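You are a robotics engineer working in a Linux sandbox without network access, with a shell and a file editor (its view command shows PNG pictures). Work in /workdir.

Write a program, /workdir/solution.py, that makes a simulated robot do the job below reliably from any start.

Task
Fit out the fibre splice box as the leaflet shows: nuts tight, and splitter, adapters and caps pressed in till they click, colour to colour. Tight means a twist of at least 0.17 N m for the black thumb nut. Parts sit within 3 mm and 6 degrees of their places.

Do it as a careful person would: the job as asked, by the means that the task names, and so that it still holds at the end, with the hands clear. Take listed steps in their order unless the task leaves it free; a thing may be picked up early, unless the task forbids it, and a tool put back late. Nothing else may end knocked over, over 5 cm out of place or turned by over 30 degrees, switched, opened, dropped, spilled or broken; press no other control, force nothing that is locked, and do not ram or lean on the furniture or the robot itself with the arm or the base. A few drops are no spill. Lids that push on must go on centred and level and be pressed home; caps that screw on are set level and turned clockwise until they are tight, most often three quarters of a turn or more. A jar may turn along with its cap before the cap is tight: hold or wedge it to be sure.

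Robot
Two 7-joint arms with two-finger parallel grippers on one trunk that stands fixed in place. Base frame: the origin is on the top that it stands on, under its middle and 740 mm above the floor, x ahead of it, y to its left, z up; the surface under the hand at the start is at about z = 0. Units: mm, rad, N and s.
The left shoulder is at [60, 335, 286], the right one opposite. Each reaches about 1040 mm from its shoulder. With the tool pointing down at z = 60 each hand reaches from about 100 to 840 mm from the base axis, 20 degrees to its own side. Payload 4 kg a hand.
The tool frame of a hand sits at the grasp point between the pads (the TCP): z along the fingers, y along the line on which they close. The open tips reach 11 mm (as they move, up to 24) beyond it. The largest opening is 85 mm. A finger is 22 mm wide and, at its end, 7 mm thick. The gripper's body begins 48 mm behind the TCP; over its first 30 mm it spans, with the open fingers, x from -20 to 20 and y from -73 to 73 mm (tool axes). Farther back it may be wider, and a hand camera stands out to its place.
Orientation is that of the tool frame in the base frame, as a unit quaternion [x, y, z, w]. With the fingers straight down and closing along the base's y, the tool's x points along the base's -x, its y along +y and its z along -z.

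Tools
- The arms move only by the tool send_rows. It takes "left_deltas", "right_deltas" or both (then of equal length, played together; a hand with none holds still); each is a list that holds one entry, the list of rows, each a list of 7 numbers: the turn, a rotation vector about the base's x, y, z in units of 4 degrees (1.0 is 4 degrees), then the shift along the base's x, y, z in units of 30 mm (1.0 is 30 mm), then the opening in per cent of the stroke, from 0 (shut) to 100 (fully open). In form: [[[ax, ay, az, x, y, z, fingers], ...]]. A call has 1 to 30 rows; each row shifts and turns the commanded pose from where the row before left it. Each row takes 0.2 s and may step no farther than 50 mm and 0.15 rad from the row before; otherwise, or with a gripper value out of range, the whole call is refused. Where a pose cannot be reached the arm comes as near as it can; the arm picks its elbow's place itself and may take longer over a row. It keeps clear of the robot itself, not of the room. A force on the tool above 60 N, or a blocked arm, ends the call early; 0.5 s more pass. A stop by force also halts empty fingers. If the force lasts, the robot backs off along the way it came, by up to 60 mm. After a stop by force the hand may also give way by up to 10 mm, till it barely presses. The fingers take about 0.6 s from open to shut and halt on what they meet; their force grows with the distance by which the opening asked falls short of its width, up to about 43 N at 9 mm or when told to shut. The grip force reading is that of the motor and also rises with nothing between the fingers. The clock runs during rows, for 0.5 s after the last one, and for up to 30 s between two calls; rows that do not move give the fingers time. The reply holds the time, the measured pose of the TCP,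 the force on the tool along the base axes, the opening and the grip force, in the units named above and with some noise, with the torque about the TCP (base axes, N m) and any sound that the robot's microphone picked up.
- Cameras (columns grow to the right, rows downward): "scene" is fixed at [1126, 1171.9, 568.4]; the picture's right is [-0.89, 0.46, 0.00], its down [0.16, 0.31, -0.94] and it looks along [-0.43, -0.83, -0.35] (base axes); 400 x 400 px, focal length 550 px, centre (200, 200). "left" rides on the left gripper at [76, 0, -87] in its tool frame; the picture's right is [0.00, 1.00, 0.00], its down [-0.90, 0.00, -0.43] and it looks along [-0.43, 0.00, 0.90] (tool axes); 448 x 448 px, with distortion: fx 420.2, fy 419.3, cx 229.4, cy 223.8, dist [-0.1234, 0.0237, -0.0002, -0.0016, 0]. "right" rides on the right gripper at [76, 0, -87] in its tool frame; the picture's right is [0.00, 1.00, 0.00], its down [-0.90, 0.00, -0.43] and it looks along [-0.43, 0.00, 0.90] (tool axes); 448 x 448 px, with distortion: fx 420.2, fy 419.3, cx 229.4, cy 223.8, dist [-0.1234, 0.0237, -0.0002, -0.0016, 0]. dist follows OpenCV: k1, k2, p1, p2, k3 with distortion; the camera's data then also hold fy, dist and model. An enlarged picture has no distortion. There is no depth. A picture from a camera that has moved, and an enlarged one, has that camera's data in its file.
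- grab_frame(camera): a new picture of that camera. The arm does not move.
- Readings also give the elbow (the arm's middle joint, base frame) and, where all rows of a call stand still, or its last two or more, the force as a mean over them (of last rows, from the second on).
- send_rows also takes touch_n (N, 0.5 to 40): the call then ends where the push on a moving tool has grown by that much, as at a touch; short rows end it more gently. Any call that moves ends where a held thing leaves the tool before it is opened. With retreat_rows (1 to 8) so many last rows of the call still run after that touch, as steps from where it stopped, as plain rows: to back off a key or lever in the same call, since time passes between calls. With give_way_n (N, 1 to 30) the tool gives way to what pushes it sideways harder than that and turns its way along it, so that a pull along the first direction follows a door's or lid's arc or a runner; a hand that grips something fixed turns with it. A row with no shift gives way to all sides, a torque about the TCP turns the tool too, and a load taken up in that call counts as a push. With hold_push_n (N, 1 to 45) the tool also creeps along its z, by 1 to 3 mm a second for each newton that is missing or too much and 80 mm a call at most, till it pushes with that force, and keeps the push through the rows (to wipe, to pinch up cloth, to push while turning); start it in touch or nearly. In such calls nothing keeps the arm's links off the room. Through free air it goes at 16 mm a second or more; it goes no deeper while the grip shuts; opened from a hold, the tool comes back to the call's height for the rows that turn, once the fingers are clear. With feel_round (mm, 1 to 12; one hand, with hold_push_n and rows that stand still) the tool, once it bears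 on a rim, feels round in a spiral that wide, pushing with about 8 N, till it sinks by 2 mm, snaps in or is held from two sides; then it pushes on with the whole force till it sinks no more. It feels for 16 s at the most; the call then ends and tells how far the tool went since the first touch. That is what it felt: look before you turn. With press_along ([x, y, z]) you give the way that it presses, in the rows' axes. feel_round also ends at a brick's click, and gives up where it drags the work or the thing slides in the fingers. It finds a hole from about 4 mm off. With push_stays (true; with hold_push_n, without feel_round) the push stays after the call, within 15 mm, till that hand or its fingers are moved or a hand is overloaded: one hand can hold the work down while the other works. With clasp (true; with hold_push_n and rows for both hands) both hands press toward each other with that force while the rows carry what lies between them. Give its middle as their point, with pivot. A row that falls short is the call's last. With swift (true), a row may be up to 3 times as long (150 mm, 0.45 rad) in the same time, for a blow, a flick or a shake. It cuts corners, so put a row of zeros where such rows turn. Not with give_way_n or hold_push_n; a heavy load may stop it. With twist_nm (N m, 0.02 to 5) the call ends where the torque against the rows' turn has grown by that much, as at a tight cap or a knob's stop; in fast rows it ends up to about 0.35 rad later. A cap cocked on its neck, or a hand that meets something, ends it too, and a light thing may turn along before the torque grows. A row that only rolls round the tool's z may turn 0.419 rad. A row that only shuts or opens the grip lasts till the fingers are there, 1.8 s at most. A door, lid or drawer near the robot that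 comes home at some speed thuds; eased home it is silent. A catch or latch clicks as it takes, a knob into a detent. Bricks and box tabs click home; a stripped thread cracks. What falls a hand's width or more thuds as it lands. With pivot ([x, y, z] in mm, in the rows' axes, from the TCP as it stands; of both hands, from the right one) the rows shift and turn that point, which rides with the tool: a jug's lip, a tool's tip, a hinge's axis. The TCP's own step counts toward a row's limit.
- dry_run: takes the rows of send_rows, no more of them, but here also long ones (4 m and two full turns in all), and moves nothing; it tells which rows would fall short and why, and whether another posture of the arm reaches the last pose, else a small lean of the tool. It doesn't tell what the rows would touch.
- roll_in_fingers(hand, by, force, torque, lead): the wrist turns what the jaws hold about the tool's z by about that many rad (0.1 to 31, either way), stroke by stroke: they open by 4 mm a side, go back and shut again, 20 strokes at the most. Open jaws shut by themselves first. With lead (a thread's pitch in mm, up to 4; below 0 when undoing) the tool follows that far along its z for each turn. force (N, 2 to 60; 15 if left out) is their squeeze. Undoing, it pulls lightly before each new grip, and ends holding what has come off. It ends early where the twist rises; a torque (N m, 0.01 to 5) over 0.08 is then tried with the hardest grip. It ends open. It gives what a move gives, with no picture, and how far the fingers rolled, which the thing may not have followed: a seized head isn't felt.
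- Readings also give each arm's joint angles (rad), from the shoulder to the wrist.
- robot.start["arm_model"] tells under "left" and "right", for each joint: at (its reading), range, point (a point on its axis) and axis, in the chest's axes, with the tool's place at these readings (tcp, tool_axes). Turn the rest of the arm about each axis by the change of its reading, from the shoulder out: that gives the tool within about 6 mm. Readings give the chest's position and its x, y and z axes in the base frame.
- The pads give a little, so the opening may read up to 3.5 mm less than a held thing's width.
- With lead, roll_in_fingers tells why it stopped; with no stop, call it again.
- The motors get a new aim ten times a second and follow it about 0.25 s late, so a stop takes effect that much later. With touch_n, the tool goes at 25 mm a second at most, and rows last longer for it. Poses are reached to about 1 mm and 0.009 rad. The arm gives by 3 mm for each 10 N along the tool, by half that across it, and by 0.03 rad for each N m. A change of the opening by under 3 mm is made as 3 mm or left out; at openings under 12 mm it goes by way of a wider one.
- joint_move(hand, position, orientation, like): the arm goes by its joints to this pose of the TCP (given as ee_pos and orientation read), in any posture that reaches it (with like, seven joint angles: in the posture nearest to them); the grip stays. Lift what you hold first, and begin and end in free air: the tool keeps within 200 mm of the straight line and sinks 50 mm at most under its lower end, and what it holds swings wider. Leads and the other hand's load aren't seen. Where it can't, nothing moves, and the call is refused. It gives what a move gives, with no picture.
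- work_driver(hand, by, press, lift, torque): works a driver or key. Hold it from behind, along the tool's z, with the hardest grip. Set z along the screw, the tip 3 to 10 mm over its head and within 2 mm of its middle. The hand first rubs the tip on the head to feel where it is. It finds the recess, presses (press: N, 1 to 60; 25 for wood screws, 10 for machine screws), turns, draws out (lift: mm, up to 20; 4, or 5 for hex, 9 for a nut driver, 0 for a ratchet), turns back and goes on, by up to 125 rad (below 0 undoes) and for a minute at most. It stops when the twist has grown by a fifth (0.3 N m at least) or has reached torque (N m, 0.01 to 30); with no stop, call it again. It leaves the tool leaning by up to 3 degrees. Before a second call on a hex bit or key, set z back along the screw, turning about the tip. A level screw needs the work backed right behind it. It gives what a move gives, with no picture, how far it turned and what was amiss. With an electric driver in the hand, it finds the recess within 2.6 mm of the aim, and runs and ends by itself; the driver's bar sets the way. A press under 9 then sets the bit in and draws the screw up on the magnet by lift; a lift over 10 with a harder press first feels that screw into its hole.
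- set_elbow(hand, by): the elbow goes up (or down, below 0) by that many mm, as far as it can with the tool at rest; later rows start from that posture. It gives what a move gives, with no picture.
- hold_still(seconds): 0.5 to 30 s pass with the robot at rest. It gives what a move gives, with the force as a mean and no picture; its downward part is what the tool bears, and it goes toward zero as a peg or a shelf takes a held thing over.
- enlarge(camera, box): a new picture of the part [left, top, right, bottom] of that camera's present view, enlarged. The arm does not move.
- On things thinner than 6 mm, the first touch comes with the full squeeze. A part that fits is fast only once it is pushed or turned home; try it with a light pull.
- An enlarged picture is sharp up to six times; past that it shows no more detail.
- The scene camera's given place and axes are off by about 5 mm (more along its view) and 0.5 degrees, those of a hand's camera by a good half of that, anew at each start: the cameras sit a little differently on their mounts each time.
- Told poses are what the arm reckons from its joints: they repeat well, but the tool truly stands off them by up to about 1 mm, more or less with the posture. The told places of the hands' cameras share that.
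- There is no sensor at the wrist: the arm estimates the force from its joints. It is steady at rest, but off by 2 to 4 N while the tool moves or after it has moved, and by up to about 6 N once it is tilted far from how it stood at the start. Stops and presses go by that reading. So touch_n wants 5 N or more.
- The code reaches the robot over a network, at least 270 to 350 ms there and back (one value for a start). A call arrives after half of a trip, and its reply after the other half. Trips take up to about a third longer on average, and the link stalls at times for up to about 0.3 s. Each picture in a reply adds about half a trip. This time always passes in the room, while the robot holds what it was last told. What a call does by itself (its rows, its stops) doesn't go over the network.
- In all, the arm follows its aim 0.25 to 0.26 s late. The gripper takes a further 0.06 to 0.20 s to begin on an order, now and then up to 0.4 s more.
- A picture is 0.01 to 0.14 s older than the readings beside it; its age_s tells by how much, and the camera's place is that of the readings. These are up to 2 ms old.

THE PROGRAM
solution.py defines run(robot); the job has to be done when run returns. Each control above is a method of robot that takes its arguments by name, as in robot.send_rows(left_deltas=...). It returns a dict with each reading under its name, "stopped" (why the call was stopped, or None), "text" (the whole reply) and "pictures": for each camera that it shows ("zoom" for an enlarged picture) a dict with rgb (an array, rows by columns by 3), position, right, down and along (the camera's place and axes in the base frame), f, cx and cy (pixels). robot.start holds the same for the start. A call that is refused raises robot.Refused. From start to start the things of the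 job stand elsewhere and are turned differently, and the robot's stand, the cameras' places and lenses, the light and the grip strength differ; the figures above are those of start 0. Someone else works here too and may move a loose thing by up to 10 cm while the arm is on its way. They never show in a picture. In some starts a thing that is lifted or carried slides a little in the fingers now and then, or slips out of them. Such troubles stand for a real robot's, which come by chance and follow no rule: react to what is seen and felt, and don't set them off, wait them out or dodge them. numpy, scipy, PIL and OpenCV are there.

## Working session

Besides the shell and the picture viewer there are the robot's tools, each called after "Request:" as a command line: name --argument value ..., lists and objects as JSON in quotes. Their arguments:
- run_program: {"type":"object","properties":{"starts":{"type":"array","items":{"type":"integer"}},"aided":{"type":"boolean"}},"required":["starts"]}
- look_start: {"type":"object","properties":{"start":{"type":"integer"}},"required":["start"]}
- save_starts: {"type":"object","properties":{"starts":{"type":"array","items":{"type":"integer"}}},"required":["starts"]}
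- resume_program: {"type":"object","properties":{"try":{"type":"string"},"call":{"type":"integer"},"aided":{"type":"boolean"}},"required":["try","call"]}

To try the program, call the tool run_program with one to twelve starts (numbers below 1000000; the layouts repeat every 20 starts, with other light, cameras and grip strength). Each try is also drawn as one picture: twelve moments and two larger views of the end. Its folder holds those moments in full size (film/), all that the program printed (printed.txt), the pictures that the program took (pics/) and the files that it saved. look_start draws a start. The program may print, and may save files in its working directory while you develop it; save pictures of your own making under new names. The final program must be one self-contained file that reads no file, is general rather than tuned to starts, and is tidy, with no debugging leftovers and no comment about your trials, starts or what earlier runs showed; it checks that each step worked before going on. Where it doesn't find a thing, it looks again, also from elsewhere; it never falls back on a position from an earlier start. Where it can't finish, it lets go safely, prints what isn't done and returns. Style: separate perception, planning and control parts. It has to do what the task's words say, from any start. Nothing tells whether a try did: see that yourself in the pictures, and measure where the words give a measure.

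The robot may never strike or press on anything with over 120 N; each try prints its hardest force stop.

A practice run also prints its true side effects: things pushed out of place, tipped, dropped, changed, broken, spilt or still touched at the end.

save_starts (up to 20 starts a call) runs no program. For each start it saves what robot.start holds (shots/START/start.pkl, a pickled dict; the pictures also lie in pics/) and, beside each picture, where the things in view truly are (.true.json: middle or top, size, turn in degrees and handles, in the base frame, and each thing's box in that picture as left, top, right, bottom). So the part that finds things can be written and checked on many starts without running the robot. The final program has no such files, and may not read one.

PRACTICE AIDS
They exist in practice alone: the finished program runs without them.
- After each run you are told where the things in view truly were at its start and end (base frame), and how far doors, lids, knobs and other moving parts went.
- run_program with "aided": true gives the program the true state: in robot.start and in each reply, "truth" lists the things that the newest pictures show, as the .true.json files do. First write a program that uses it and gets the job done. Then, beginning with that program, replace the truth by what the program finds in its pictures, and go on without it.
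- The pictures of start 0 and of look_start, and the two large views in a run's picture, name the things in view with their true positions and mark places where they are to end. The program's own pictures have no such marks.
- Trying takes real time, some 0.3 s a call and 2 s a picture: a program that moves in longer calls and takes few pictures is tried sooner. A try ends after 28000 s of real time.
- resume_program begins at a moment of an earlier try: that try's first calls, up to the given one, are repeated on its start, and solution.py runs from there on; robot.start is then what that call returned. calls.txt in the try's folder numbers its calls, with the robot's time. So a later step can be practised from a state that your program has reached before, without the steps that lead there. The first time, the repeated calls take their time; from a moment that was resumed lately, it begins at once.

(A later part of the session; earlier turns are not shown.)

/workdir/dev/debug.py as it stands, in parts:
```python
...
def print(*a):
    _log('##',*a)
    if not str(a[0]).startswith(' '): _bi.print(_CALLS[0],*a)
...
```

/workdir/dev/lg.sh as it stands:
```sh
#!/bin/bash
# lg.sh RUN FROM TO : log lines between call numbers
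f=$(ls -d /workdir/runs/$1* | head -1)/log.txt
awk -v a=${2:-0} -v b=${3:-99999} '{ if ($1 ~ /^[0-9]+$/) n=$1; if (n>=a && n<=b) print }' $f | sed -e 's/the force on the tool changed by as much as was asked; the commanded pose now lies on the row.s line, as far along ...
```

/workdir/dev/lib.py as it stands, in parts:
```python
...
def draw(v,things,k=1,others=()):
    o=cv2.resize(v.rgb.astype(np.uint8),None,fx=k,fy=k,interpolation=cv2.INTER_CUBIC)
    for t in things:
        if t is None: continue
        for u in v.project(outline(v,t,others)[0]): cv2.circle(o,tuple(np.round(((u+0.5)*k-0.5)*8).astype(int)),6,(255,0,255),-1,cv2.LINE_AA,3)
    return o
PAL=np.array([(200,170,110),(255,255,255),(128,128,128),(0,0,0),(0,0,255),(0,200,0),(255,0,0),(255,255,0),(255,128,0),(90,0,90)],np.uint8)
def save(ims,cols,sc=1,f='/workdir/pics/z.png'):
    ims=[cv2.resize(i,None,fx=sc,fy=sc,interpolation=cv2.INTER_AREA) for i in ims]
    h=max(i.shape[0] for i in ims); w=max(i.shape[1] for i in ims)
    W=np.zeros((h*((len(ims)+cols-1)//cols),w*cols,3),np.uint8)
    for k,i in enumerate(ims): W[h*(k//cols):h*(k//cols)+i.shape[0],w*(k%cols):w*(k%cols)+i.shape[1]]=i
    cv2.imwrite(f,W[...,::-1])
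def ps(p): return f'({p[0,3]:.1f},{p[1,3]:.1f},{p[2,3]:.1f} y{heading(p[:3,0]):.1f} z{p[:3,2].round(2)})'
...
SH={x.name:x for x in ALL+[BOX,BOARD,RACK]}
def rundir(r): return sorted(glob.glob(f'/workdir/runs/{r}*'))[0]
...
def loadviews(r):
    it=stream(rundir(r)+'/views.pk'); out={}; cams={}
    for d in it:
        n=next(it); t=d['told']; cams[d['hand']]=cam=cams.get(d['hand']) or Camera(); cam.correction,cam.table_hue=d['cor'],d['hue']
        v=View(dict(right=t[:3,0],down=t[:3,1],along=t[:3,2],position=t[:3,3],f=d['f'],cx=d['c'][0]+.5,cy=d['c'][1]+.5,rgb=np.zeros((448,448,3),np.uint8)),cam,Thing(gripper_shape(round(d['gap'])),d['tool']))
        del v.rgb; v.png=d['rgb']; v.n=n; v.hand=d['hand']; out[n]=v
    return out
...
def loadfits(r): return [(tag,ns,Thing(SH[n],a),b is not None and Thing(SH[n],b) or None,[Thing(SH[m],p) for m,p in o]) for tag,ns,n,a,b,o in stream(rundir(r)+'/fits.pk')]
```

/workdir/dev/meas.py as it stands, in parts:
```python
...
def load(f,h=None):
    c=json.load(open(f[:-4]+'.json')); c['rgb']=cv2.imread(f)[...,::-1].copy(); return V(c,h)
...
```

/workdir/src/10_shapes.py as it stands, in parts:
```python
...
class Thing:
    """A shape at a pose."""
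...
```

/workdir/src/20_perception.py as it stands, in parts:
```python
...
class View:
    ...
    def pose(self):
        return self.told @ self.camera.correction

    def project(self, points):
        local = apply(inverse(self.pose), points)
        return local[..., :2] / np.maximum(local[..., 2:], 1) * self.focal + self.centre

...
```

Request:
run_program --starts '[2,3,4,5,6,7]'

```text
start 2: the program ran to its end; ended at 184 s after 100 calls; force stops 0; side effects: none; picture: runs/017_start2/film.png
truly, at the start (base frame, mm): splice box base middle [403.0, -78.0, 35.0], turned 45.0 degrees; cable grommet middle [563.0, 141.0, 13.0], turned -137.0 degrees; cable grommet middle [487.0, 174.0, 13.0], turned -153.0 degrees; slack fibre drum middle [440.0, -276.0, 13.0], turned 100.0 degrees; blue splice cassette middle [265.0, -302.0, 6.0], turned 43.0 degrees; orange splice cassette middle [180.0, -244.0, 6.0], turned 46.0 degrees; green splice cassette middle [339.0, -368.0, 6.0], turned 48.0 degrees; cassette cover middle [13.0, -138.0, 9.0], turned 47.0 degrees; blue bulkhead adapter middle [334.0, 68.0, 12.0], turned -33.0 degrees; blue sealing cap middle [611.0, -81.0, 9.0], turned 153.0 degrees; green bulkhead adapter middle [580.0, -127.0, 12.0], turned 179.0 degrees; green sealing cap middle [290.0, 13.0, 9.0], turned 161.0 degrees; red bulkhead adapter middle [215.0, -28.0, 12.0], turned -157.0 degrees; red sealing cap middle [423.0, 154.0, 9.0], turned 100.0 degrees; yellow bulkhead adapter middle [498.0, -187.0, 12.0], turned 160.0 degrees; yellow sealing cap middle [645.0, 280.0, 9.0], turned -65.0 degrees
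truly, at the end (base frame, mm): splice box base middle [403.0, -78.0, 35.0], turned 45.0 degrees; cable grommet middle [563.0, 141.0, 13.0], turned -137.0 degrees; cable grommet middle [487.0, 174.0, 13.0], turned -153.0 degrees; slack fibre drum middle [440.0, -276.0, 13.0], turned 100.0 degrees; blue splice cassette middle [366.0, -42.0, 26.0], turned -135.0 degrees; orange splice cassette middle [180.0, -244.0, 6.0], turned 46.0 degrees; green splice cassette middle [339.0, -368.0, 6.0], turned 48.0 degrees; cassette cover middle [13.0, -138.0, 9.0], turned 47.0 degrees; blue bulkhead adapter middle [334.0, 68.0, 12.0], turned -33.0 degrees; blue sealing cap middle [611.0, -81.0, 9.0], turned 153.0 degrees; green bulkhead adapter middle [580.0, -127.0, 12.0], turned 179.0 degrees; green sealing cap middle [290.0, 13.0, 9.0], turned 161.0 degrees; red bulkhead adapter middle [215.0, -28.0, 12.0], turned -157.0 degrees; red sealing cap middle [423.0, 154.0, 9.0], turned 100.0 degrees; yellow bulkhead adapter middle [498.0, -187.0, 12.0], turned 160.0 degrees; yellow sealing cap middle [645.0, 280.0, 9.0], turned -65.0 degrees
87 Trouble: the left arm out of reach
91 Trouble: the left arm out of reach
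92 Trouble: the left arm out of reach
93 Trouble: the left arm out of reach
94 Trouble: the left arm out of reach
95 Trouble: the left arm out of reach
96 Trouble: the left arm out of reach
97 Trouble: the left arm out of reach

start 3: the program ran to its end; ended at 418 s after 228 calls; force stops 6, the hardest at 79 N; side effects: none; picture: runs/017_start3/film.png
truly, at the start (base frame, mm): splice box base middle [490.0, -20.0, 35.0], turned 90.0 degrees; cable grommet middle [541.0, 412.0, 13.0], turned 7.0 degrees; cable grommet middle [663.0, 221.0, 13.0], turned 124.0 degrees; slack fibre drum middle [379.0, -262.0, 13.0], turned -7.0 degrees; blue splice cassette middle [558.0, -269.0, 6.0], turned 88.0 degrees; orange splice cassette middle [476.0, -302.0, 6.0], turned 85.0 degrees; green splice cassette middle [638.0, -229.0, 6.0], turned 93.0 degrees; cassette cover middle [258.0, -343.0, 9.0], turned -122.0 degrees; blue bulkhead adapter middle [400.0, 243.0, 12.0], turned -128.0 degrees; blue sealing cap middle [343.0, 317.0, 9.0], turned 104.0 degrees; green bulkhead adapter middle [650.0, 315.0, 12.0], turned -42.0 degrees; green sealing cap middle [497.0, 260.0, 9.0], turned -139.0 degrees; red bulkhead adapter middle [659.0, 26.0, 12.0], turned 3.0 degrees; red sealing cap middle [462.0, 399.0, 9.0], turned 120.0 degrees; yellow bulkhead adapter middle [359.0, -29.0, 12.0], turned -44.0 degrees; yellow sealing cap middle [521.0, 146.0, 9.0], turned -90.0 degrees
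truly, at the end (base frame, mm): splice box base middle [490.0, -20.0, 35.0], turned 90.0 degrees; cable grommet middle [541.0, 412.0, 13.0], turned 7.0 degrees; cable grommet middle [663.0, 221.0, 13.0], turned 124.0 degrees; slack fibre drum middle [379.0, -262.0, 13.0], turned -7.0 degrees; blue splice cassette middle [438.0, -21.0, 26.0], turned 90.0 degrees; orange splice cassette middle [438.0, -21.0, 38.0], turned 90.0 degrees; green splice cassette middle [438.0, -21.0, 50.0], turned 90.0 degrees; cassette cover middle [258.0, -343.0, 9.0], turned -122.0 degrees; blue bulkhead adapter middle [400.0, 243.0, 12.0], turned -128.0 degrees; blue sealing cap middle [343.0, 317.0, 9.0], turned 104.0 degrees; green bulkhead adapter middle [650.0, 315.0, 12.0], turned -42.0 degrees; green sealing cap middle [497.0, 260.0, 9.0], turned -139.0 degrees; red bulkhead adapter middle [659.0, 26.0, 12.0], turned 3.0 degrees; red sealing cap middle [462.0, 399.0, 9.0], turned 120.0 degrees; yellow sealing cap middle [521.0, 146.0, 9.0], turned -90.0 degrees; splitter module middle [569.0, 260.0, 7.0], turned 50.0 degrees
146 Trouble: the cover is not where it was
194 Trouble: the cover is not where it was
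205 Trouble: the left arm stopped in row 3 (left hand): the force on the tool passed its limit at 79 N (the readings are from after the stop); the commanded pose is now the measured one
209 Trouble: the left arm stopped in row 3 (left hand): the force on the tool passed its limit at 77 N (the readings are from after the stop); the commanded pose is now the measured one
213 Trouble: the left arm stopped in row 3 (left hand): the force on the tool passed its limit at 77 N (the readings are from after the stop); the commanded pose is now the measured one
217 Trouble: the left arm stopped in row 3 (left hand): the force on the tool passed its limit at 76 N (the readings are from after the stop); the commanded pose is now the measured one
221 Trouble: the left arm stopped in row 3 (left hand): the force on the tool passed its limit at 77 N (the readings are from after the stop); the commanded pose is now the measured one
225 Trouble: the left arm stopped in row 3 (left hand): the force on the tool passed its limit at 76 N (the readings are from after the stop); the commanded pose is now the measured one

start 4: the program ran to its end; ended at 2609 s after 1258 calls; force stops 0; side effects: sb yellow cap is still touched; picture: runs/017_start4/film.png
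truly, at the start (base frame, mm): splice box base middle [512.0, -18.0, 35.0], turned 91.0 degrees; cable grommet middle [600.0, 281.0, 13.0], turned -8.0 degrees; cable grommet middle [426.0, 354.0, 13.0], turned -17.0 degrees; slack fibre drum middle [329.0, -23.0, 13.0], turned 55.0 degrees; blue splice cassette middle [543.0, -273.0, 6.0], turned 83.0 degrees; orange splice cassette middle [438.0, -270.0, 6.0], turned 100.0 degrees; green splice cassette middle [636.0, -265.0, 6.0], turned 93.0 degrees; cassette cover middle [256.0, -309.0, 9.0], turned -177.0 degrees; blue bulkhead adapter middle [689.0, 321.0, 12.0], turned 116.0 degrees; blue sealing cap middle [666.0, 424.0, 9.0], turned 162.0 degrees; green bulkhead adapter middle [453.0, 298.0, 12.0], turned 110.0 degrees; green sealing cap middle [424.0, 418.0, 9.0], turned 7.0 degrees; red bulkhead adapter middle [531.0, 345.0, 12.0], turned -160.0 degrees; red sealing cap middle [450.0, 232.0, 9.0], turned 102.0 degrees; yellow bulkhead adapter middle [591.0, 349.0, 12.0], turned -2.0 degrees; yellow sealing cap middle [531.0, 151.0, 9.0], turned 66.0 degrees
truly, at the end (base frame, mm): splice box base middle [512.0, -18.0, 35.0], turned 91.0 degrees; cable grommet middle [534.0, -146.0, 19.0], turned 90.0 degrees; cable grommet middle [531.0, 110.0, 19.0], turned -89.0 degrees; slack fibre drum middle [525.0, -78.0, 19.0], turned 11.0 degrees; blue splice cassette middle [461.0, -18.0, 26.0], turned 91.0 degrees; orange splice cassette middle [461.0, -19.0, 38.0], turned 91.0 degrees; green splice cassette middle [461.0, -18.0, 50.0], turned 91.0 degrees; cassette cover middle [461.0, -19.0, 65.0], turned 91.0 degrees; blue bulkhead adapter middle [577.0, -90.0, 32.0], turned -148.0 degrees; blue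 sealing cap middle [577.0, -90.0, 47.0], turned 173.0 degrees; green bulkhead adapter middle [577.0, -42.0, 32.0], turned -146.0 degrees; green sealing cap middle [577.0, -42.0, 47.0], turned 19.0 degrees; red bulkhead adapter middle [576.0, 6.0, 32.0], turned -148.0 degrees; red sealing cap middle [576.0, 6.0, 47.0], turned 91.0 degrees; yellow bulkhead adapter middle [575.0, 54.0, 37.0], turned -145.0 degrees; yellow sealing cap middle [470.0, 480.0, 301.0], turned 81.0 degrees
193 Trouble: the thumb nut did not come between the fingers
674 Trouble: the yellow cap does not go in
757 Trouble: the yellow cap does not go in
840 Trouble: the yellow cap does not go in
923 Trouble: the yellow cap does not go in
1006 Trouble: the yellow cap does not go in
1089 Trouble: the yellow cap does not go in
1172 Trouble: the yellow cap does not go in
1255 Trouble: the yellow cap does not go in

start 5: the program ran to its end; ended at 1764 s after 864 calls; force stops 0; side effects: sb yellow adapter on the floor; sb yellow cap is still touched; picture: runs/017_start5/film.png
truly, at the start (base frame, mm): splice box base middle [505.0, 59.0, 35.0], turned 90.0 degrees; cable grommet middle [362.0, 415.0, 13.0], turned 57.0 degrees; cable grommet middle [461.0, 385.0, 13.0], turned -9.0 degrees; slack fibre drum middle [650.0, 128.0, 13.0], turned -98.0 degrees; blue splice cassette middle [548.0, -209.0, 6.0], turned 86.0 degrees; orange splice cassette middle [428.0, -162.0, 6.0], turned 88.0 degrees; green splice cassette middle [643.0, -210.0, 6.0], turned 76.0 degrees; cassette cover middle [352.0, -74.0, 9.0], turned -91.0 degrees; blue bulkhead adapter middle [329.0, 215.0, 12.0], turned -55.0 degrees; blue sealing cap middle [385.0, 371.0, 9.0], turned 35.0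 degrees; green bulkhead adapter middle [435.0, 519.0, 12.0], turned -134.0 degrees; green sealing cap middle [436.0, 468.0, 9.0], turned -138.0 degrees; red bulkhead adapter middle [260.0, 282.0, 12.0], turned 61.0 degrees; red sealing cap middle [672.0, 277.0, 9.0], turned -19.0 degrees; yellow bulkhead adapter middle [553.0, 310.0, 12.0], turned -162.0 degrees; yellow sealing cap middle [643.0, 0.0, 9.0], turned 64.0 degrees
truly, at the end (base frame, mm): splice box base middle [504.0, 60.0, 35.0], turned 90.0 degrees; cable grommet middle [524.0, 187.0, 19.0], turned 90.0 degrees; cable grommet middle [525.0, -68.0, 19.0], turned 88.0 degrees; slack fibre drum middle [517.0, -1.0, 19.0], turned 4.0 degrees; blue splice cassette middle [453.0, 59.0, 26.0], turned 90.0 degrees; orange splice cassette middle [452.0, 60.0, 38.0], turned 90.0 degrees; green splice cassette middle [453.0, 60.0, 50.0], turned 90.0 degrees; cassette cover middle [453.0, 60.0, 65.0], turned -90.0 degrees; blue bulkhead adapter middle [569.0, -12.0, 32.0], turned 147.0 degrees; blue sealing cap middle [569.0, -12.0, 47.0], turned 60.0 degrees; green bulkhead adapter middle [569.0, 36.0, 32.0], turned -148.0 degrees; green sealing cap middle [569.0, 36.0, 47.0], turned -135.0 degrees; red bulkhead adapter middle [568.0, 84.0, 32.0], turned 150.0 degrees; red sealing cap middle [569.0, 84.0, 47.0], turned -25.0 degrees; yellow bulkhead adapter middle [1077.0, 437.0, -728.0], turned -127.0 degrees; yellow sealing cap middle [470.0, -481.0, 301.0], turned 57.0 degrees
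599 Trouble: the yellow cap does not go in
651 Trouble: the yellow cap does not go in
686 Trouble: the yellow cap does not go in
721 Trouble: the yellow cap does not go in
756 Trouble: the yellow cap does not go in
791 Trouble: the yellow cap does not go in
826 Trouble: the yellow cap does not go in
861 Trouble: the yellow cap does not go in

start 6: the program ran to its end; ended at 249 s after 136 calls; force stops 0; side effects: none; picture: runs/017_start6/film.png
truly, at the start (base frame, mm): splice box base middle [440.0, -16.0, 35.0], turned 75.0 degrees; cable grommet middle [672.0, 121.0, 13.0], turned -94.0 degrees; cable grommet middle [682.0, 337.0, 13.0], turned -41.0 degrees; slack fibre drum middle [618.0, -72.0, 13.0], turned 154.0 degrees; blue splice cassette middle [556.0, -276.0, 6.0], turned 89.0 degrees; orange splice cassette middle [462.0, -297.0, 6.0], turned -89.0 degrees; green splice cassette middle [652.0, -309.0, 6.0], turned 76.0 degrees; cassette cover middle [261.0, -332.0, 9.0], turned -74.0 degrees; blue bulkhead adapter middle [655.0, 217.0, 12.0], turned 166.0 degrees; blue sealing cap middle [514.0, 320.0, 9.0], turned 162.0 degrees; green bulkhead adapter middle [646.0, 71.0, 12.0], turned -79.0 degrees; green sealing cap middle [381.0, 306.0, 9.0], turned -117.0 degrees; red bulkhead adapter middle [307.0, 322.0, 12.0], turned 58.0 degrees; red sealing cap middle [429.0, 395.0, 9.0], turned -108.0 degrees; yellow bulkhead adapter middle [645.0, 418.0, 12.0], turned -58.0 degrees; yellow sealing cap middle [341.0, 213.0, 9.0], turned 162.0 degrees
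truly, at the end (base frame, mm): splice box base middle [440.0, -16.0, 35.0], turned 75.0 degrees; cable grommet middle [672.0, 121.0, 13.0], turned -94.0 degrees; cable grommet middle [682.0, 337.0, 13.0], turned -41.0 degrees; slack fibre drum middle [618.0, -72.0, 13.0], turned 154.0 degrees; blue splice cassette middle [390.0, -3.0, 26.0], turned 75.0 degrees; orange splice cassette middle [391.0, -2.0, 38.0], turned -105.0 degrees; green splice cassette middle [390.0, -2.0, 50.0], turned 75.0 degrees; cassette cover middle [261.0, -332.0, 9.0], turned -74.0 degrees; blue bulkhead adapter middle [655.0, 217.0, 12.0], turned 166.0 degrees; blue sealing cap middle [514.0, 320.0, 9.0], turned 162.0 degrees; green bulkhead adapter middle [646.0, 71.0, 12.0], turned -79.0 degrees; green sealing cap middle [381.0, 306.0, 9.0], turned -117.0 degrees; red bulkhead adapter middle [307.0, 322.0, 12.0], turned 58.0 degrees; red sealing cap middle [429.0, 395.0, 9.0], turned -108.0 degrees; yellow bulkhead adapter middle [645.0, 418.0, 12.0], turned -58.0 degrees; yellow sealing cap middle [341.0, 213.0, 9.0], turned 162.0 degrees
126 Trouble: the left arm out of reach
127 Trouble: the left arm out of reach
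128 Trouble: the left arm out of reach
129 Trouble: the left arm out of reach
130 Trouble: the left arm out of reach
131 Trouble: the left arm out of reach
132 Trouble: the left arm out of reach
133 Trouble: the left arm out of reach

start 7: the program ran to its end; ended at 1101 s after 428 calls; force stops 0; side effects: none; picture: runs/017_start7/film.png
truly, at the start (base frame, mm): splice box base middle [469.0, -21.0, 35.0], turned 85.0 degrees; cable grommet middle [333.0, 76.0, 13.0], turned -155.0 degrees; cable grommet middle [642.0, 361.0, 13.0], turned -119.0 degrees; slack fibre drum middle [636.0, 3.0, 13.0], turned -109.0 degrees; blue splice cassette middle [547.0, -275.0, 6.0], turned 90.0 degrees; orange splice cassette middle [470.0, -280.0, 6.0], turned 93.0 degrees; green splice cassette middle [645.0, -306.0, 6.0], turned -77.0 degrees; cassette cover middle [385.0, -354.0, 9.0], turned 91.0 degrees; blue bulkhead adapter middle [322.0, -49.0, 12.0], turned 94.0 degrees; blue sealing cap middle [677.0, 145.0, 9.0], turned 13.0 degrees; green bulkhead adapter middle [247.0, 227.0, 12.0], turned -92.0 degrees; green sealing cap middle [632.0, 235.0, 9.0], turned -107.0 degrees; red bulkhead adapter middle [409.0, 285.0, 12.0], turned -48.0 degrees; red sealing cap middle [326.0, 247.0, 9.0], turned -42.0 degrees; yellow bulkhead adapter middle [507.0, 215.0, 12.0], turned 48.0 degrees; yellow sealing cap middle [419.0, 373.0, 9.0], turned -107.0 degrees
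truly, at the end (base frame, mm): splice box base middle [469.0, -21.0, 35.0], turned 85.0 degrees; cable grommet middle [477.0, -150.0, 19.0], turned 85.0 degrees; cable grommet middle [500.0, 105.0, 19.0], turned -96.0 degrees; slack fibre drum middle [475.0, -81.0, 19.0], turned -89.0 degrees; blue splice cassette middle [417.0, -15.0, 26.0], turned 85.0 degrees; orange splice cassette middle [417.0, -15.0, 38.0], turned 85.0 degrees; green splice cassette middle [418.0, -15.0, 50.0], turned -95.0 degrees; cassette cover middle [417.0, -16.0, 65.0], turned 85.0 degrees; blue bulkhead adapter middle [526.0, -99.0, 33.0], turned 128.0 degrees; blue sealing cap middle [677.0, 145.0, 9.0], turned 13.0 degrees; green bulkhead adapter middle [530.0, -51.0, 32.0], turned 143.0 degrees; green sealing cap middle [632.0, 235.0, 9.0], turned -107.0 degrees; red bulkhead adapter middle [535.0, -2.0, 32.0], turned -140.0 degrees; red sealing cap middle [326.0, 247.0, 9.0], turned -42.0 degrees; yellow bulkhead adapter middle [507.0, 215.0, 12.0], turned 48.0 degrees; yellow sealing cap middle [419.0, 373.0, 9.0], turned -107.0 degrees
418 Trouble: there is no way to take hold of the yellow adapter
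419 Trouble: there is no way to take hold of the yellow adapter
420 Trouble: there is no way to take hold of the yellow adapter
421 Trouble: there is no way to take hold of the yellow adapter
422 Trouble: there is no way to take hold of the yellow adapter
423 Trouble: there is no way to take hold of the yellow adapter
424 Trouble: the right arm out of reach
425 Trouble: the right arm out of reach
```

```bash
cd /workdir; tail -qn1 runs/017*/log.txt
```

```text
real 194 cpu 42
real 380 cpu 90
real 3496 cpu 113
real 1839 cpu 105
real 253 cpu 52
real 997 cpu 83
```

```bash
cd /workdir; export W=260; dev/lg.sh 017_start2 84 92 | grep -v "err\|fit "; echo; dev/lg.sh 017_start6 122 127 | grep -v "err\|fit "; echo; dev/lg.sh 017_start3 138 150 | grep -v "err\|fit " ; dev/lg.sh 017_start3 190 206 | grep -v "err\|fit "
```

```text
85 163s l 9  [205.1, -269.5, 107.0] F [0.1, -0.1, -0.1] gap 85.3 0.1
   recognise [86] orange cassette [ 179.9 -245.6    6. ] orange cassette (180.2,-244.6,5.7 y45.5 z[ 0. -0.  1.])
87 166s l 4  [192.5, -256.4, 89.1] F [0.8, 2.0, 0.0] gap 70.0 0.1 left hand out of reach, approached as far as the arm can: row 2 (row 2: the arm would meet the robot's body; short by 25.0 mm and 0.0 rad)
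## Trouble: the left arm out of reach
88 168s l 4  [192.8, -256.8, 144.1] F [-0.7, 0.5, 0.5] gap 70.0 0.1
89 169s l 3  [205.7, -269.3, 107.0] F [-2.3, 0.1, -1.6] gap 85.3 0.1
91 171s l 4  [189.6, -252.3, 107.1] F [-0.9, 0.9, 0.7] gap 85.3 0.1 left hand out of reach, approached as far as the arm can: row 1 (row 1: the arm would meet the robot's body; short by 12.0 mm and 0.0 rad)
## Trouble: the left arm out of reach
92 172s l 4  [189.3, -252.3, 112.7] F [-1.4, -0.1, -1.9] gap 85.3 0.0 left hand out of reach, approached as far as the arm can: row 1 (row 1: the arm would meet the other arm; short by 13.0 mm and 0.0 rad)
## Trouble: the left arm out of reach

122 228s r 14  [469.1, -481.0, 320.7] F [1.3, 0.4, 1.1] gap 64.0 0.0
124 233s l 21  [295.1, -322.6, 114.9] F [-1.5, -0.5, 0.9] gap 85.0 0.0
126 235s l 4  [239.6, -339.5, 115.1] F [-0.4, 0.0, -1.5] gap 85.0 0.0 left hand out of reach, approached as far as the arm can: row 2 (row 2: the arm would meet the other arm; short by 12.0 mm and 0.0 rad)
## Trouble: the left arm out of reach
127 236s l 4  [239.5, -339.1, 121.8] F [-0.4, 0.3, 1.5] gap 85.0 0.0 left hand out of reach, approached as far as the arm can: row 1 (row 1: the arm would meet the other arm; short by 11.0 mm and 0.0 rad)
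## Trouble: the left arm out of reach

139 260s r 11  [560.1, -400.2, 339.9] F [0.1, -1.2, -0.3] gap 85.2 0.0
   stock [124, 127, 130, 134, 137, 140] 13 [('thumb nut', [462.0, 330.0, 7.0]), ('grommet', [540.0, 412.0, 13.0]), ('green cap', [496.0, 260.0, 9.0]), ('blue cap', [343.0, 316.0, 9.0]), ('red cap', [462.0, 398.0, 9.0]), ('drum', [380.0, -261.0, 13.0]), ('split
141 270s r 5  [469.9, -480.2, 320.7] F [1.0, -0.9, 0.0] gap 85.2 0.1
143 275s l 18  [279.6, 2.9, 116.5] F [0.8, 0.2, 1.9] gap 85.5 0.4
145 278s l 4  [233.8, -50.5, 115.5] F [-0.3, 0.4, -0.3] gap 86.1 0.2
   recognise [144, 146] cover [242.2 -11.4   2. ] None None
## Trouble: the cover is not where it was
147 280s l 4  [240.5, -56.7, 170.1] F [-0.7, -1.1, -1.3] gap 85.2 0.1
149 287s l 23  [470.1, 479.5, 319.6] F [-1.0, 0.8, -0.3] gap 85.2 0.1
191 358s r 6  [470.1, -479.8, 320.3] F [-0.3, -0.5, 0.0] gap 85.2 0.0
193 365s l 25  [233.4, -40.7, 112.4] F [-0.2, -1.5, 0.5] gap 85.2 0.0
   recognise [194] cover [238.1  11.    2. ] None None
## Trouble: the cover is not where it was
195 368s l 4  [219.8, -52.5, 164.0] F [-0.9, 1.0, -0.7] gap 85.2 0.1
197 371s l 11  [299.7, 11.1, 270.2] F [-1.6, -1.8, 0.6] gap 85.2 0.2
200 375s l 10  [299.7, 11.0, 269.9] F [-0.3, 0.0, -1.5] gap 85.2 0.1
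   stock [198, 201] 1 [('cover', [216.0, 22.0, 2.0])]
203 381s l 16  [232.1, -29.9, 114.7] F [2.9, -2.5, 6.0] gap 85.2 0.0
205 383s l 4  [206.7, -22.1, 134.8] F [2.5, 0.3, 4.9] gap 86.1 0.1 stops so far: 1, the hardest at 79 N stopped in row 3: the force on the tool passed its limit at 79 N (the readings are from after the stop); the commanded pose is now the measured one
## Trouble: the left arm stopped in row 3: the force on the tool passed its limit at 79 N (the readings are from after the stop); the commanded pose is now the measured one
206 384s l 4  [199.1, -38.5, 186.1] F [-1.5, -0.3, -1.4] gap 85.2 0.1 stops so far: 1, the hardest at 79 N
```

```bash
cd /workdir/dev; cat > a.py <<'E'
from lib import *
V=loadviews('017_start3'); print(sorted(glob.glob(rundir('017_start3')+'/stock*')))
f=sorted(glob.glob(rundir('017_start3')+'/stock*'),key=lambda s:int(s.split('stock')[-1][:-3]))[0]
st=[Thing(SH[n],p) for n,p in pickle.load(open(f,'rb'))]
print([(t.shape.name,ps(t.pose)) for t in st if t.shape.name in('leaflet','cover')])
ns=sorted(V)[:10]; print(ns)
save([draw(V[n],st) for n in ns[:2]+ns[5:7]+ns[8:10]]+[V[n].rgb.astype(np.uint8) for n in (144,194)],4,0.75)
E
python3 a.py
```

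```text
['/workdir/runs/017_start3/stock140.pk', '/workdir/runs/017_start3/stock155.pk', '/workdir/runs/017_start3/stock189.pk', '/workdir/runs/017_start3/stock201.pk', '/workdir/runs/017_start3/stock60.pk']
[('leaflet', '(429.0,209.0,0.0 y84.0 z[0. 0. 1.])')]
[7, 10, 13, 16, 19, 24, 27, 30, 33, 36]
```

View /workdir/pics/z.png

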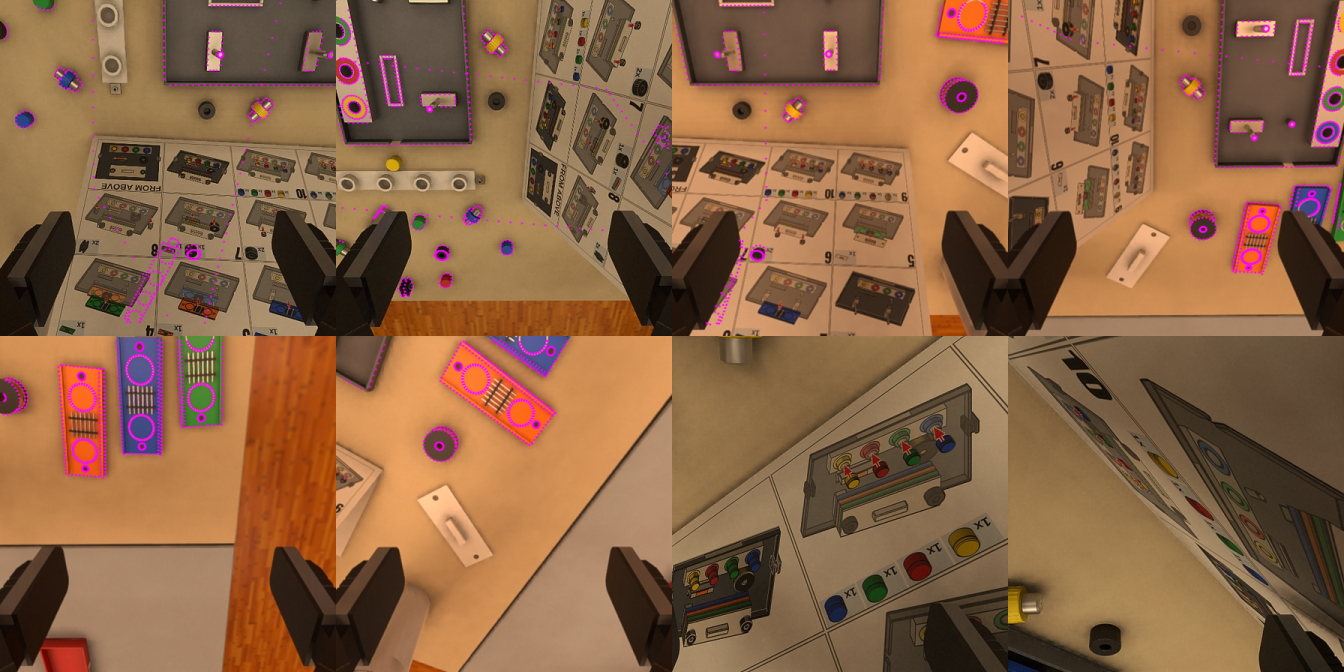

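```bash
cd /workdir/dev; grep camera ../runs/017_start3/log.txt | cut -c1-140; cat > a.py <<'E'
from lib import *
V=loadviews('017_start3')
ns=sorted(V)[:10]
for n in (7,24): print(V[n].camera.table_hue)
def at(n,u,v): b,h=V[n].tones; return b[v-3:v+3,u-3:u+3].mean().round(2),h[v-3:v+3,u-3:u+3].mean((0,1)).round(2)
for n,name,u,v in ((7,'table',40,260),(7,'table',330,170),(7,'board',135,230),(7,'board',280,380),(7,'rack',148,55),(24,'table',300,160),(24,'table',30,150),(24,'board',310,230),(24,'board',200,340),(24,'cover',400,200),(33,'table',50,200),(33,'other',200,320),(36,'cover',140,225),(36,'table',220,230)): print(n,name,at(n,u,v))
save([PAL[V[n].labels] for n in ns[:2]+ns[5:7]+ns[8:10]],3,0.6)
E
python3 a.py
```

```text
   camera [ 2.51  1.83 -0.27  0.15 -0.12  0.01] (489.8,-20.0,0.0 y90.1 z[0. 0. 1.])
   camera [-1.34  0.29 -3.13  0.01  0.14  0.06] (489.8,-19.5,0.0 y90.1 z[0. 0. 1.])
(np.float32(0.21645641), np.float32(-0.40579653))
(0.18, -0.38)
7 table (np.float32(4.8), array([ 0.22, -0.41], dtype=float32))
7 table (np.float32(4.79), array([ 0.22, -0.41], dtype=float32))
7 board (np.float32(3.81), array([ 0.15, -0.21], dtype=float32))
7 board (np.float32(4.45), array([ 0.14, -0.25], dtype=float32))
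7 rack (np.float32(5.11), array([ 0.15, -0.23], dtype=float32))
24 table (np.float32(4.95), array([ 0.35, -0.48], dtype=float32))
24 table (np.float32(5.03), array([ 0.35, -0.47], dtype=float32))
24 board (np.float32(5.0), array([ 0.31, -0.34], dtype=float32))
24 board (np.float32(4.98), array([ 0.31, -0.33], dtype=float32))
24 cover (np.float32(5.28), array([ 0.29, -0.3 ], dtype=float32))
33 table (np.float32(4.86), array([ 0.37, -0.48], dtype=float32))
33 other (np.float32(4.99), array([ 0.22, -0.23], dtype=float32))
36 cover (np.float32(5.32), array([ 0.25, -0.3 ], dtype=float32))
36 table (np.float32(4.94), array([ 0.36, -0.48], dtype=float32))
```

View /workdir/pics/z.png

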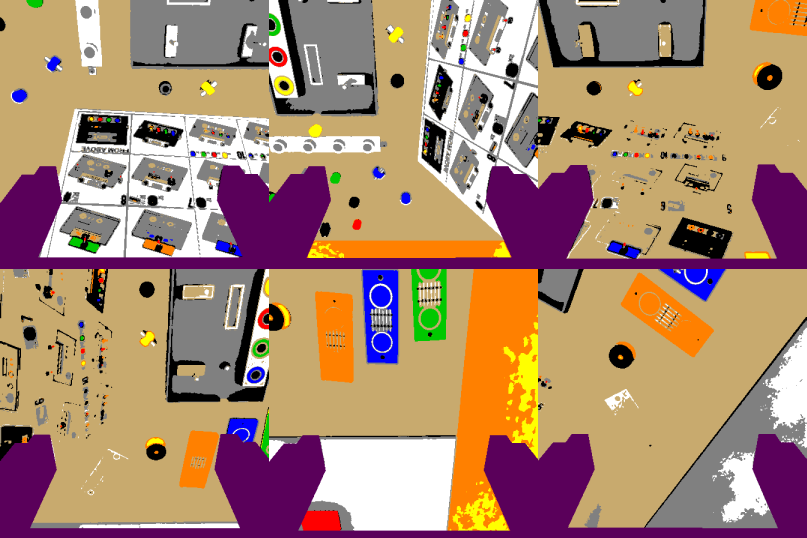

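```bash
cd /workdir; export W=150; grep -h "seated" runs/017_start[457]/log.txt | sed 's/##   seated //' | tr '\n' ';'; echo; for s in 4 5; do n=$(grep -B40 "seated yellow adapter" runs/017_start$s/log.txt | grep -o '^[0-9]*' | tail -1); dev/lg.sh 017_start$s $((n-24)) $n | grep -v "err\|fit_held\*" | cut -c1-150; echo; done
```

```text
blue cassette True -1.4;orange cassette True -0.6;green cassette True -1.2;cover True -0.5;thumb nut True -0.6;thumb nut True -0.2;drum True 0.8;splitter True -1.2;grommet True -1.6;grommet True -1.8;blue adapter True 8.7;green adapter True 8.7;red adapter True 9.3;yellow adapter False 9.8;blue cap True -1.7;green cap True -1.7;red cap True -2.3;blue cassette True -0.8;orange cassette True -0.7;green cassette True -1.4;cover True -0.7;thumb nut True 0.2;thumb nut True -0.9;drum True 0.9;splitter False -0.6;grommet True -0.0;grommet True -2.2;blue adapter True 9.6;green adapter True 0.1;red adapter True 8.2;yellow adapter False -1.2;blue cap True -1.7;green cap True -1.4;red cap True -1.8;blue cassette True -1.5;orange cassette True -0.7;green cassette True -1.4;cover True -0.6;thumb nut True 0.6;thumb nut True 0.7;drum True 0.9;splitter True -1.3;grommet True -1.5;grommet True -0.3;blue adapter True -1.4;green adapter True 8.4;red adapter True -1.1;
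494 1230s r 23  [574.5, 52.9, 124.5] F [-2.1, -0.8, -0.6] gap 13.6 32.9
     fit fit_held 495 [-0.1 -0.3 -0.3] [ 0.2 -0.6  0. ] support 0.84 
   held 495 [-0.3  0.3  0.3] [-0.1  0.6  1.5]
     fit measure_box 496 [0.3 0.2 0. ] [ 0. -0. -0.] support 0.96 
497 1233s r 3  [575.4, 54.1, 79.7] F [-1.1, -1.2, 0.0] gap 13.6 33.1
498 1235s r 11 {'touch_n': 8} [575.4, 54.4, 71.2] F [-0.7, -0.4, 1.0] gap 13.6 32.6 stopped in row 9: TOUCH
499 1237s r 3  [575.5, 54.4, 71.1] F [-3.4, -2.1, 8.5] gap 13.6 32.8
500 1238s r 3  [576.3, 55.0, 68.3] F [-3.1, -1.6, 12.0] gap 13.6 33.6
501 1240s r 3  [576.7, 55.3, 67.8] F [-5.1, -3.7, 17.5] gap 13.6 32.7
502 1241s r 3  [577.1, 55.9, 67.5] F [-8.0, -5.7, 25.7] gap 13.6 33.1
503 1243s r 3  [577.2, 56.1, 67.3] F [-11.8, -8.5, 34.7] gap 13.6 32.8
504 1244s r 3  [577.4, 56.1, 67.1] F [-13.8, -9.5, 43.0] gap 13.6 32.1
505 1246s r 4  [576.9, 55.5, 67.6] F [1.3, 2.0, 0.8] gap 13.6 32.8
506 1247s r 1  [575.7, 53.9, 66.6] F [-1.7, 0.5, 1.7] gap 22.9 0.0
507 1249s r 3  [575.2, 53.7, 110.0] F [-0.2, -1.4, -0.9] gap 22.9 0.0
508 1250s r 1  [575.3, 53.7, 109.9] F [-0.3, -1.4, -1.1] gap 0.0 26.7
509 1254s r 17 {'touch_n': 8} [575.7, 54.0, 78.2] F [-0.1, -2.1, 1.5] gap 0.0 26.3 stopped in row 16: TOUCH
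510 1256s r 3  [575.8, 54.1, 78.2] F [-2.1, -3.7, 7.9] gap 0.0 22.8
511 1257s r 3  [575.8, 54.9, 77.9] F [-3.7, -4.3, 15.8] gap 0.0 22.5
512 1258s r 3  [576.0, 55.0, 77.8] F [-6.7, -6.7, 24.5] gap 0.0 23.3
513 1260s r 3  [576.3, 55.2, 77.7] F [-10.0, -9.2, 33.2] gap 0.0 22.8
514 1261s r 3  [576.5, 55.3, 77.6] F [-12.9, -11.2, 40.5] gap 0.0 23.0
515 1263s r 2  [576.6, 55.4, 77.6] F [-13.0, -11.0, 44.2] gap 0.0 22.6
516 1264s r 4  [575.7, 54.5, 77.8] F [0.9, 0.2, 1.5] gap 0.0 23.0
517 1266s r 3  [575.8, 54.4, 109.3] F [-1.4, -0.9, -0.6] gap 0.0 26.4
518 1267s r 3  [575.8, 54.2, 137.1] F [-0.9, -1.1, 0.1] gap 0.0 26.6
     fit measure_box 519 [-0.1  0.4 -0.1] [ 0. -0.  0.] support 0.92 
     fit height_above_seat 519 [-0.1  0.2  0.2] [ 0.1  0.1 -0. ] support 0.37 like 0.78
##   seated yellow adapter False 9.8

460 1137s r 25  [566.9, 131.1, 124.8] F [0.3, 0.0, 0.0] gap 13.9 39.0
     fit fit_held 461 [ 0.2 -0.1 -0.1] [-0.   0.2  0. ] support 0.85 
   held 461 [-0.9 -0.3  0.1] [ 0.1 -0.1 -1.5]
     fit measure_box 462 [-0.8 -0.2  0.2] [ 0.   0.  -0.5] support 0.94 
463 1139s r 3  [568.9, 131.4, 79.3] F [-1.5, 1.1, 2.5] gap 13.9 38.5
464 1142s r 11 {'touch_n': 8} [568.4, 131.9, 70.7] F [-1.9, 1.4, 1.4] gap 13.9 38.4 stopped in row 10: TOUCH
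465 1144s r 3  [568.4, 131.9, 70.7] F [-4.1, -1.0, 8.2] gap 13.9 39.5
466 1145s r 3  [569.0, 132.6, 68.4] F [-3.0, -1.2, 12.2] gap 13.9 39.0
467 1146s r 3  [569.9, 133.4, 68.0] F [-4.2, -2.7, 18.6] gap 13.9 38.8
468 1148s r 3  [570.0, 133.5, 67.8] F [-6.0, -4.1, 25.7] gap 13.9 38.7
469 1149s r 3  [570.1, 133.6, 67.7] F [-8.9, -6.8, 33.8] gap 13.9 38.7
470 1151s r 3  [570.2, 133.6, 67.6] F [-11.2, -9.0, 40.2] gap 13.9 38.8
471 1152s r 4  [569.8, 133.1, 67.8] F [3.0, 3.4, 0.9] gap 13.9 38.7
472 1154s r 1  [568.5, 131.3, 67.7] F [1.0, 1.2, 0.2] gap 22.3 0.0
473 1155s r 3  [567.8, 131.6, 110.4] F [1.3, 1.3, -0.3] gap 22.3 0.1
474 1156s r 1  [567.9, 131.5, 110.5] F [1.2, 1.6, -0.2] gap 0.0 31.1
475 1160s r 17 {'touch_n': 8} [568.4, 131.1, 78.2] F [1.3, 1.4, 0.2] gap 0.0 31.0 stopped in row 16: TOUCH
476 1162s r 3  [568.5, 131.3, 78.1] F [-1.3, -1.0, 8.0] gap 0.0 29.3
477 1163s r 3  [568.5, 131.4, 78.1] F [-2.7, -2.2, 15.6] gap 0.0 29.1
478 1164s r 3  [568.6, 131.5, 78.0] F [-5.7, -4.8, 23.4] gap 0.0 28.9
479 1166s r 3  [568.7, 131.7, 77.9] F [-7.8, -7.0, 30.1] gap 0.0 28.9
480 1167s r 3  [568.9, 132.0, 77.8] F [-10.7, -9.7, 38.2] gap 0.0 29.5
481 1169s r 3  [569.1, 132.1, 77.7] F [-12.4, -11.2, 44.2] gap 0.0 28.6
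482 1170s r 5  [567.8, 131.0, 78.1] F [0.5, 0.7, 3.7] gap 0.0 28.4
483 1172s r 3  [567.3, 131.5, 109.5] F [0.7, 0.8, -0.1] gap 0.0 31.8
484 1173s r 3  [567.5, 131.0, 137.0] F [-2.5, 1.7, 0.0] gap 0.0 31.0
     fit measure_box 485 [0.2 0.2 0. ] [0. 0. 0.] support 0.94 
     fit height_above_seat 485 [-0.3  0.2 -1.8] [-0.   0.1 -0. ] support 0.61 like 0.93
##   seated yellow adapter False -1.2
```

```bash
cd /workdir; for s in 4 5 7; do grep -B3 "heard" runs/017_start$s/log.txt | grep '^[0-9]' | sed -E 's/^([0-9]+) [0-9]+s (.) .* F (\[.*\]) gap ([0-9.]+) [0-9.]+/\1\2 \3 g\4/' | paste - - | cut -c1-120; echo; done; n=$(grep -B60 "seated splitter" runs/017_start5/log.txt | grep -o '^[0-9]*' | tail -1); dev/lg.sh 017_start5 $((n-23)) $((n-1)) | grep -v "err\|fit_held\*" | cut -c1-110; grep -h "rolled" runs/017_start[457]/log.txt | sed -E 's/roll_in_fingers.*torque.: //; s/ F .* gap//; s/stopped: the twist.*/TW/; s/, .lead.: 1.1.//' | cut -c1-100 | head -16; grep -c KEYS runs/017_start4/log.txt
```

```text
292r [-8.0, -6.9, 25.2] g0.0	293r [-11.1, -9.8, 32.6] g0.0 heard: snap
378r [-5.3, -2.8, 15.2] g13.6	379r [-7.7, -4.2, 19.5] g13.6 heard: snap
422r [-5.3, -4.1, 12.4] g13.6	423r [-7.9, -5.3, 21.1] g13.6 heard: snap
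461r [-7.8, -4.0, 20.0] g13.6	462r [-9.0, -6.4, 22.9] g13.6 heard: snap
539l [-6.5, 5.0, 14.9] g20.8	540l [-9.1, 8.2, 21.7] g20.8 heard: snap
569l [-6.5, 5.3, 17.0] g21.1	570l [-9.7, 6.8, 22.4] g21.1 heard: snap
592l [-5.3, 2.4, 14.9] g21.1	593l [-9.2, 5.3, 22.8] g21.1 heard: snap

350l [-5.9, 3.0, 21.7] g13.6	351l [-9.0, 6.0, 26.0] g13.6 heard: snap
394r [-6.3, -3.0, 21.3] g13.6	395r [-11.1, -5.9, 23.9] g13.6 heard: snap
430l [-4.0, 2.3, 13.8] g13.6	431l [-6.2, 5.3, 21.0] g13.6 heard: snap
504l [-2.3, 0.9, 7.4] g21.7	505l [-3.8, 2.3, 15.5] g21.7 heard: snap
527l [-7.2, 3.0, 16.7] g20.8	528l [-8.2, 5.2, 24.5] g20.8 heard: snap
551l [-5.1, 3.9, 23.5] g20.8	552l [-6.9, 4.6, 29.0] g20.5 heard: snap
645r [-0.7, 0.8, 0.7] g20.5	646r [-1.5, 1.0, -1.2] g20.5 heard: thud, thud

256l [-3.0, 2.4, 5.8] g60.0	257l [-5.7, 4.6, 15.3] g60.0 heard: snap
339l [-5.6, 6.1, 21.5] g13.6	340l [-8.5, 7.4, 26.8] g13.6 heard: snap
377l [-5.6, 4.3, 14.7] g13.6	378l [-5.8, 5.3, 18.9] g13.6 heard: snap
413r [-2.4, -2.1, 13.1] g13.6	414r [-4.6, -2.7, 18.3] g13.6 heard: snap

238 762s r 19  [516.6, 98.3, 124.7] F [-0.2, 1.3, -1.5] gap 60.5 38.8
     fit fit_held 239 [-0.1  0.7  0.2] [ 0.1 -1.4  0.3] support 0.77 
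   held 239 [-3.7 -0.1  5.4] [0.1 3.4 1.5]
     fit measure_box 240 [-0.3  0.2  0.1] [ 0.  -0.  -0.4] support 0.95 
241 765s r 5  [521.9, 99.4, 48.2] F [-1.2, 1.3, 0.7] gap 60.5 38.6
242 768s r 9 {'touch_n': 8} [522.1, 99.5, 40.2] F [-0.2, 2.7, 1.4] gap 60.5 39.3 stopped in row 8: TOUCH
243 769s r 3  [522.2, 99.7, 40.2] F [-3.0, -0.6, 8.2] gap 60.5 39.0
244 771s r 3  [522.6, 100.0, 40.0] F [-4.6, -2.8, 16.4] gap 60.5 38.9
245 772s r 3  [523.6, 100.8, 38.8] F [-5.8, -3.8, 21.7] gap 60.5 39.4
246 774s r 3  [524.1, 100.8, 35.2] F [-5.5, -7.3, 25.0] gap 60.1 38.1
247 775s r 3  [521.9, 99.9, 34.9] F [-0.5, 0.3, 0.4] gap 60.1 38.3
248 776s r 1  [521.9, 99.9, 34.9] F [-0.6, 0.3, 0.0] gap 67.9 0.1
249 778s r 3  [516.0, 98.8, 80.7] F [0.2, 0.7, 2.4] gap 67.9 0.0
250 779s r 1  [516.1, 98.8, 80.3] F [0.2, 0.6, 2.2] gap 0.0 29.8
251 783s r 15 {'touch_n': 8} [516.7, 100.1, 50.4] F [-0.3, -0.4, 3.3] gap 0.0 29.1 stopped in row 15: TOUCH
252 784s r 3  [517.0, 100.4, 50.3] F [-2.6, -2.8, 7.8] gap 0.0 29.2
253 786s r 3  [517.1, 100.7, 50.5] F [-4.0, -4.0, 16.1] gap 0.0 28.6
254 787s r 3  [517.1, 100.7, 50.4] F [-7.2, -6.8, 25.5] gap 0.0 28.8
255 788s r 3  [517.2, 100.7, 50.3] F [-9.6, -9.4, 33.1] gap 0.0 28.9
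256 790s r 3  [517.6, 101.1, 50.3] F [-11.5, -11.3, 40.4] gap 0.0 28.5
257 791s r 3  [518.2, 101.3, 49.9] F [-12.9, -12.0, 45.8] gap 0.0 29.3
258 793s r 4  [516.7, 100.1, 50.3] F [-0.4, 0.2, 3.2] gap 0.0 28.8
259 794s r 3  [516.7, 100.2, 79.7] F [1.8, 0.8, 2.6] gap 0.0 29.5
174 388s l 0.22 [461.7, -83.1, 91.2] 37.2 0.1 fingers rolled: 14.992 strokes: 6
176 450s l 0.22 [460.9, -83.4, 89.0] 36.9 0.0 fingers rolled: 13.439 strokes: 5
178 503s l 0.22 [460.1, -83.3, 87.1] 36.0 0.1 fingers rolled: 8.744 strokes: 5 TW
180 517s l 0.3 [459.6, -83.4, 86.9] 36.9 0.0 fingers rolled: 0.017 strokes: 2 TW
217 630s l 0.22 [458.5, 44.4, 91.4] 36.9 0.1 fingers rolled: 14.992 strokes: 6
219 693s l 0.22 [459.1, 44.7, 87.7] 36.3 0.1 fingers rolled: 13.788 strokes: 5
221 747s l 0.22 [459.4, 44.9, 87.2] 36.3 0.0 fingers rolled: 8.744 strokes: 5 TW
223 755s l 0.3 [459.7, 44.6, 87.2] 36.9 0.1 fingers rolled: 0.506 strokes: 1
157 335s r 0.22 [452.7, -4.2, 90.4] 35.6 0.1 fingers rolled: 14.992 strokes: 6
159 396s r 0.22 [452.7, -4.1, 88.4] 35.6 0.0 fingers rolled: 13.788 strokes: 5
161 449s r 0.22 [452.7, -4.5, 87.2] 36.0 0.1 fingers rolled: 8.762 strokes: 5 TW
163 464s r 0.3 [452.6, -4.5, 86.1] 36.3 0.0 fingers rolled: 0.506 strokes: 2
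185 559s l 0.22 [452.8, 123.5, 90.6] 37.2 0.1 fingers rolled: 14.992 strokes: 6
187 621s l 0.22 [452.2, 123.2, 89.2] 36.3 0.0 fingers rolled: 13.788 strokes: 5
189 674s l 0.22 [452.9, 123.3, 86.8] 35.3 0.1 fingers rolled: 8.744 strokes: 5 TW
191 682s l 0.3 [452.7, 123.0, 86.6] 36.3 0.0 fingers rolled: 0.506 strokes: 1
0
```

```bash
cd /workdir/dev; cat > a.py <<'E'
from lib import *
ims=[]
for r,ns in (('017_start4',(495,496,519,463)),('017_start5',(461,485,239,261))):
    V=loadviews(r); F=loadfits(r)
    for n in ns:
        n=min(V,key=lambda k:abs(k-n)); v=V[n]; f=[f for f in F if n in f[1]][-1]
        if f[0]=='height_above_seat':
            t=f[3]; im=draw(v,[t],2.5,f[4]); u=np.clip((v.project(t.pose[:3,3])*2.5-224).astype(int),0,672); im=im[u[1]:u[1]+448,u[0]:u[0]+448].copy()
        elif f[0]=='measure_box': im=draw(v,[])
        else: im=draw(v,[f[3]])
        cv2.putText(im,f'{r} {n}',(2,14),0,0.5,(255,0,255)); ims.append(im)
save(ims,4,0.75)
E
python3 a.py
```

```text
Traceback (most recent call last):
  File "/workdir/dev/a.py", line 4, in <module>
    V=loadviews(r); F=loadfits(r)
                      ~~~~~~~~^^^
  File "/workdir/dev/lib.py", line 42, in loadfits
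    def loadfits(r): return [(tag,ns,Thing(SH[n],a),b is not None and Thing(SH[n],b) or None,[Thing(SH[m],p) for m,p in o]) for tag,ns,n,a,b,o in stream(rundir(r)+'/fits.pk')]
                                                                                                    ~~^^^
KeyError: 'gripper'
```

View /workdir/pics/z.png

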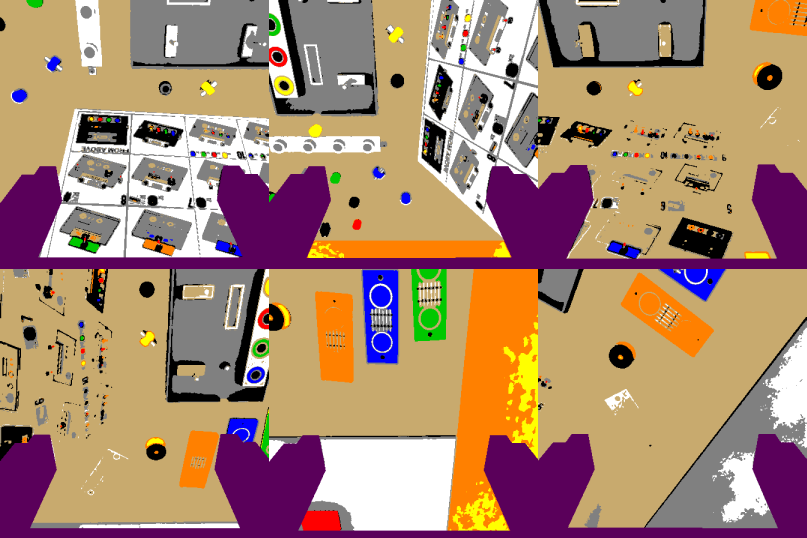

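```bash
cd /workdir/dev; sed -i 's/\[Thing(SH\[m\],p) for m,p in o\]/[Thing(SH[m],p) for m,p in o if m in SH]/' lib.py; python3 a.py
```

```text
(no output)
```

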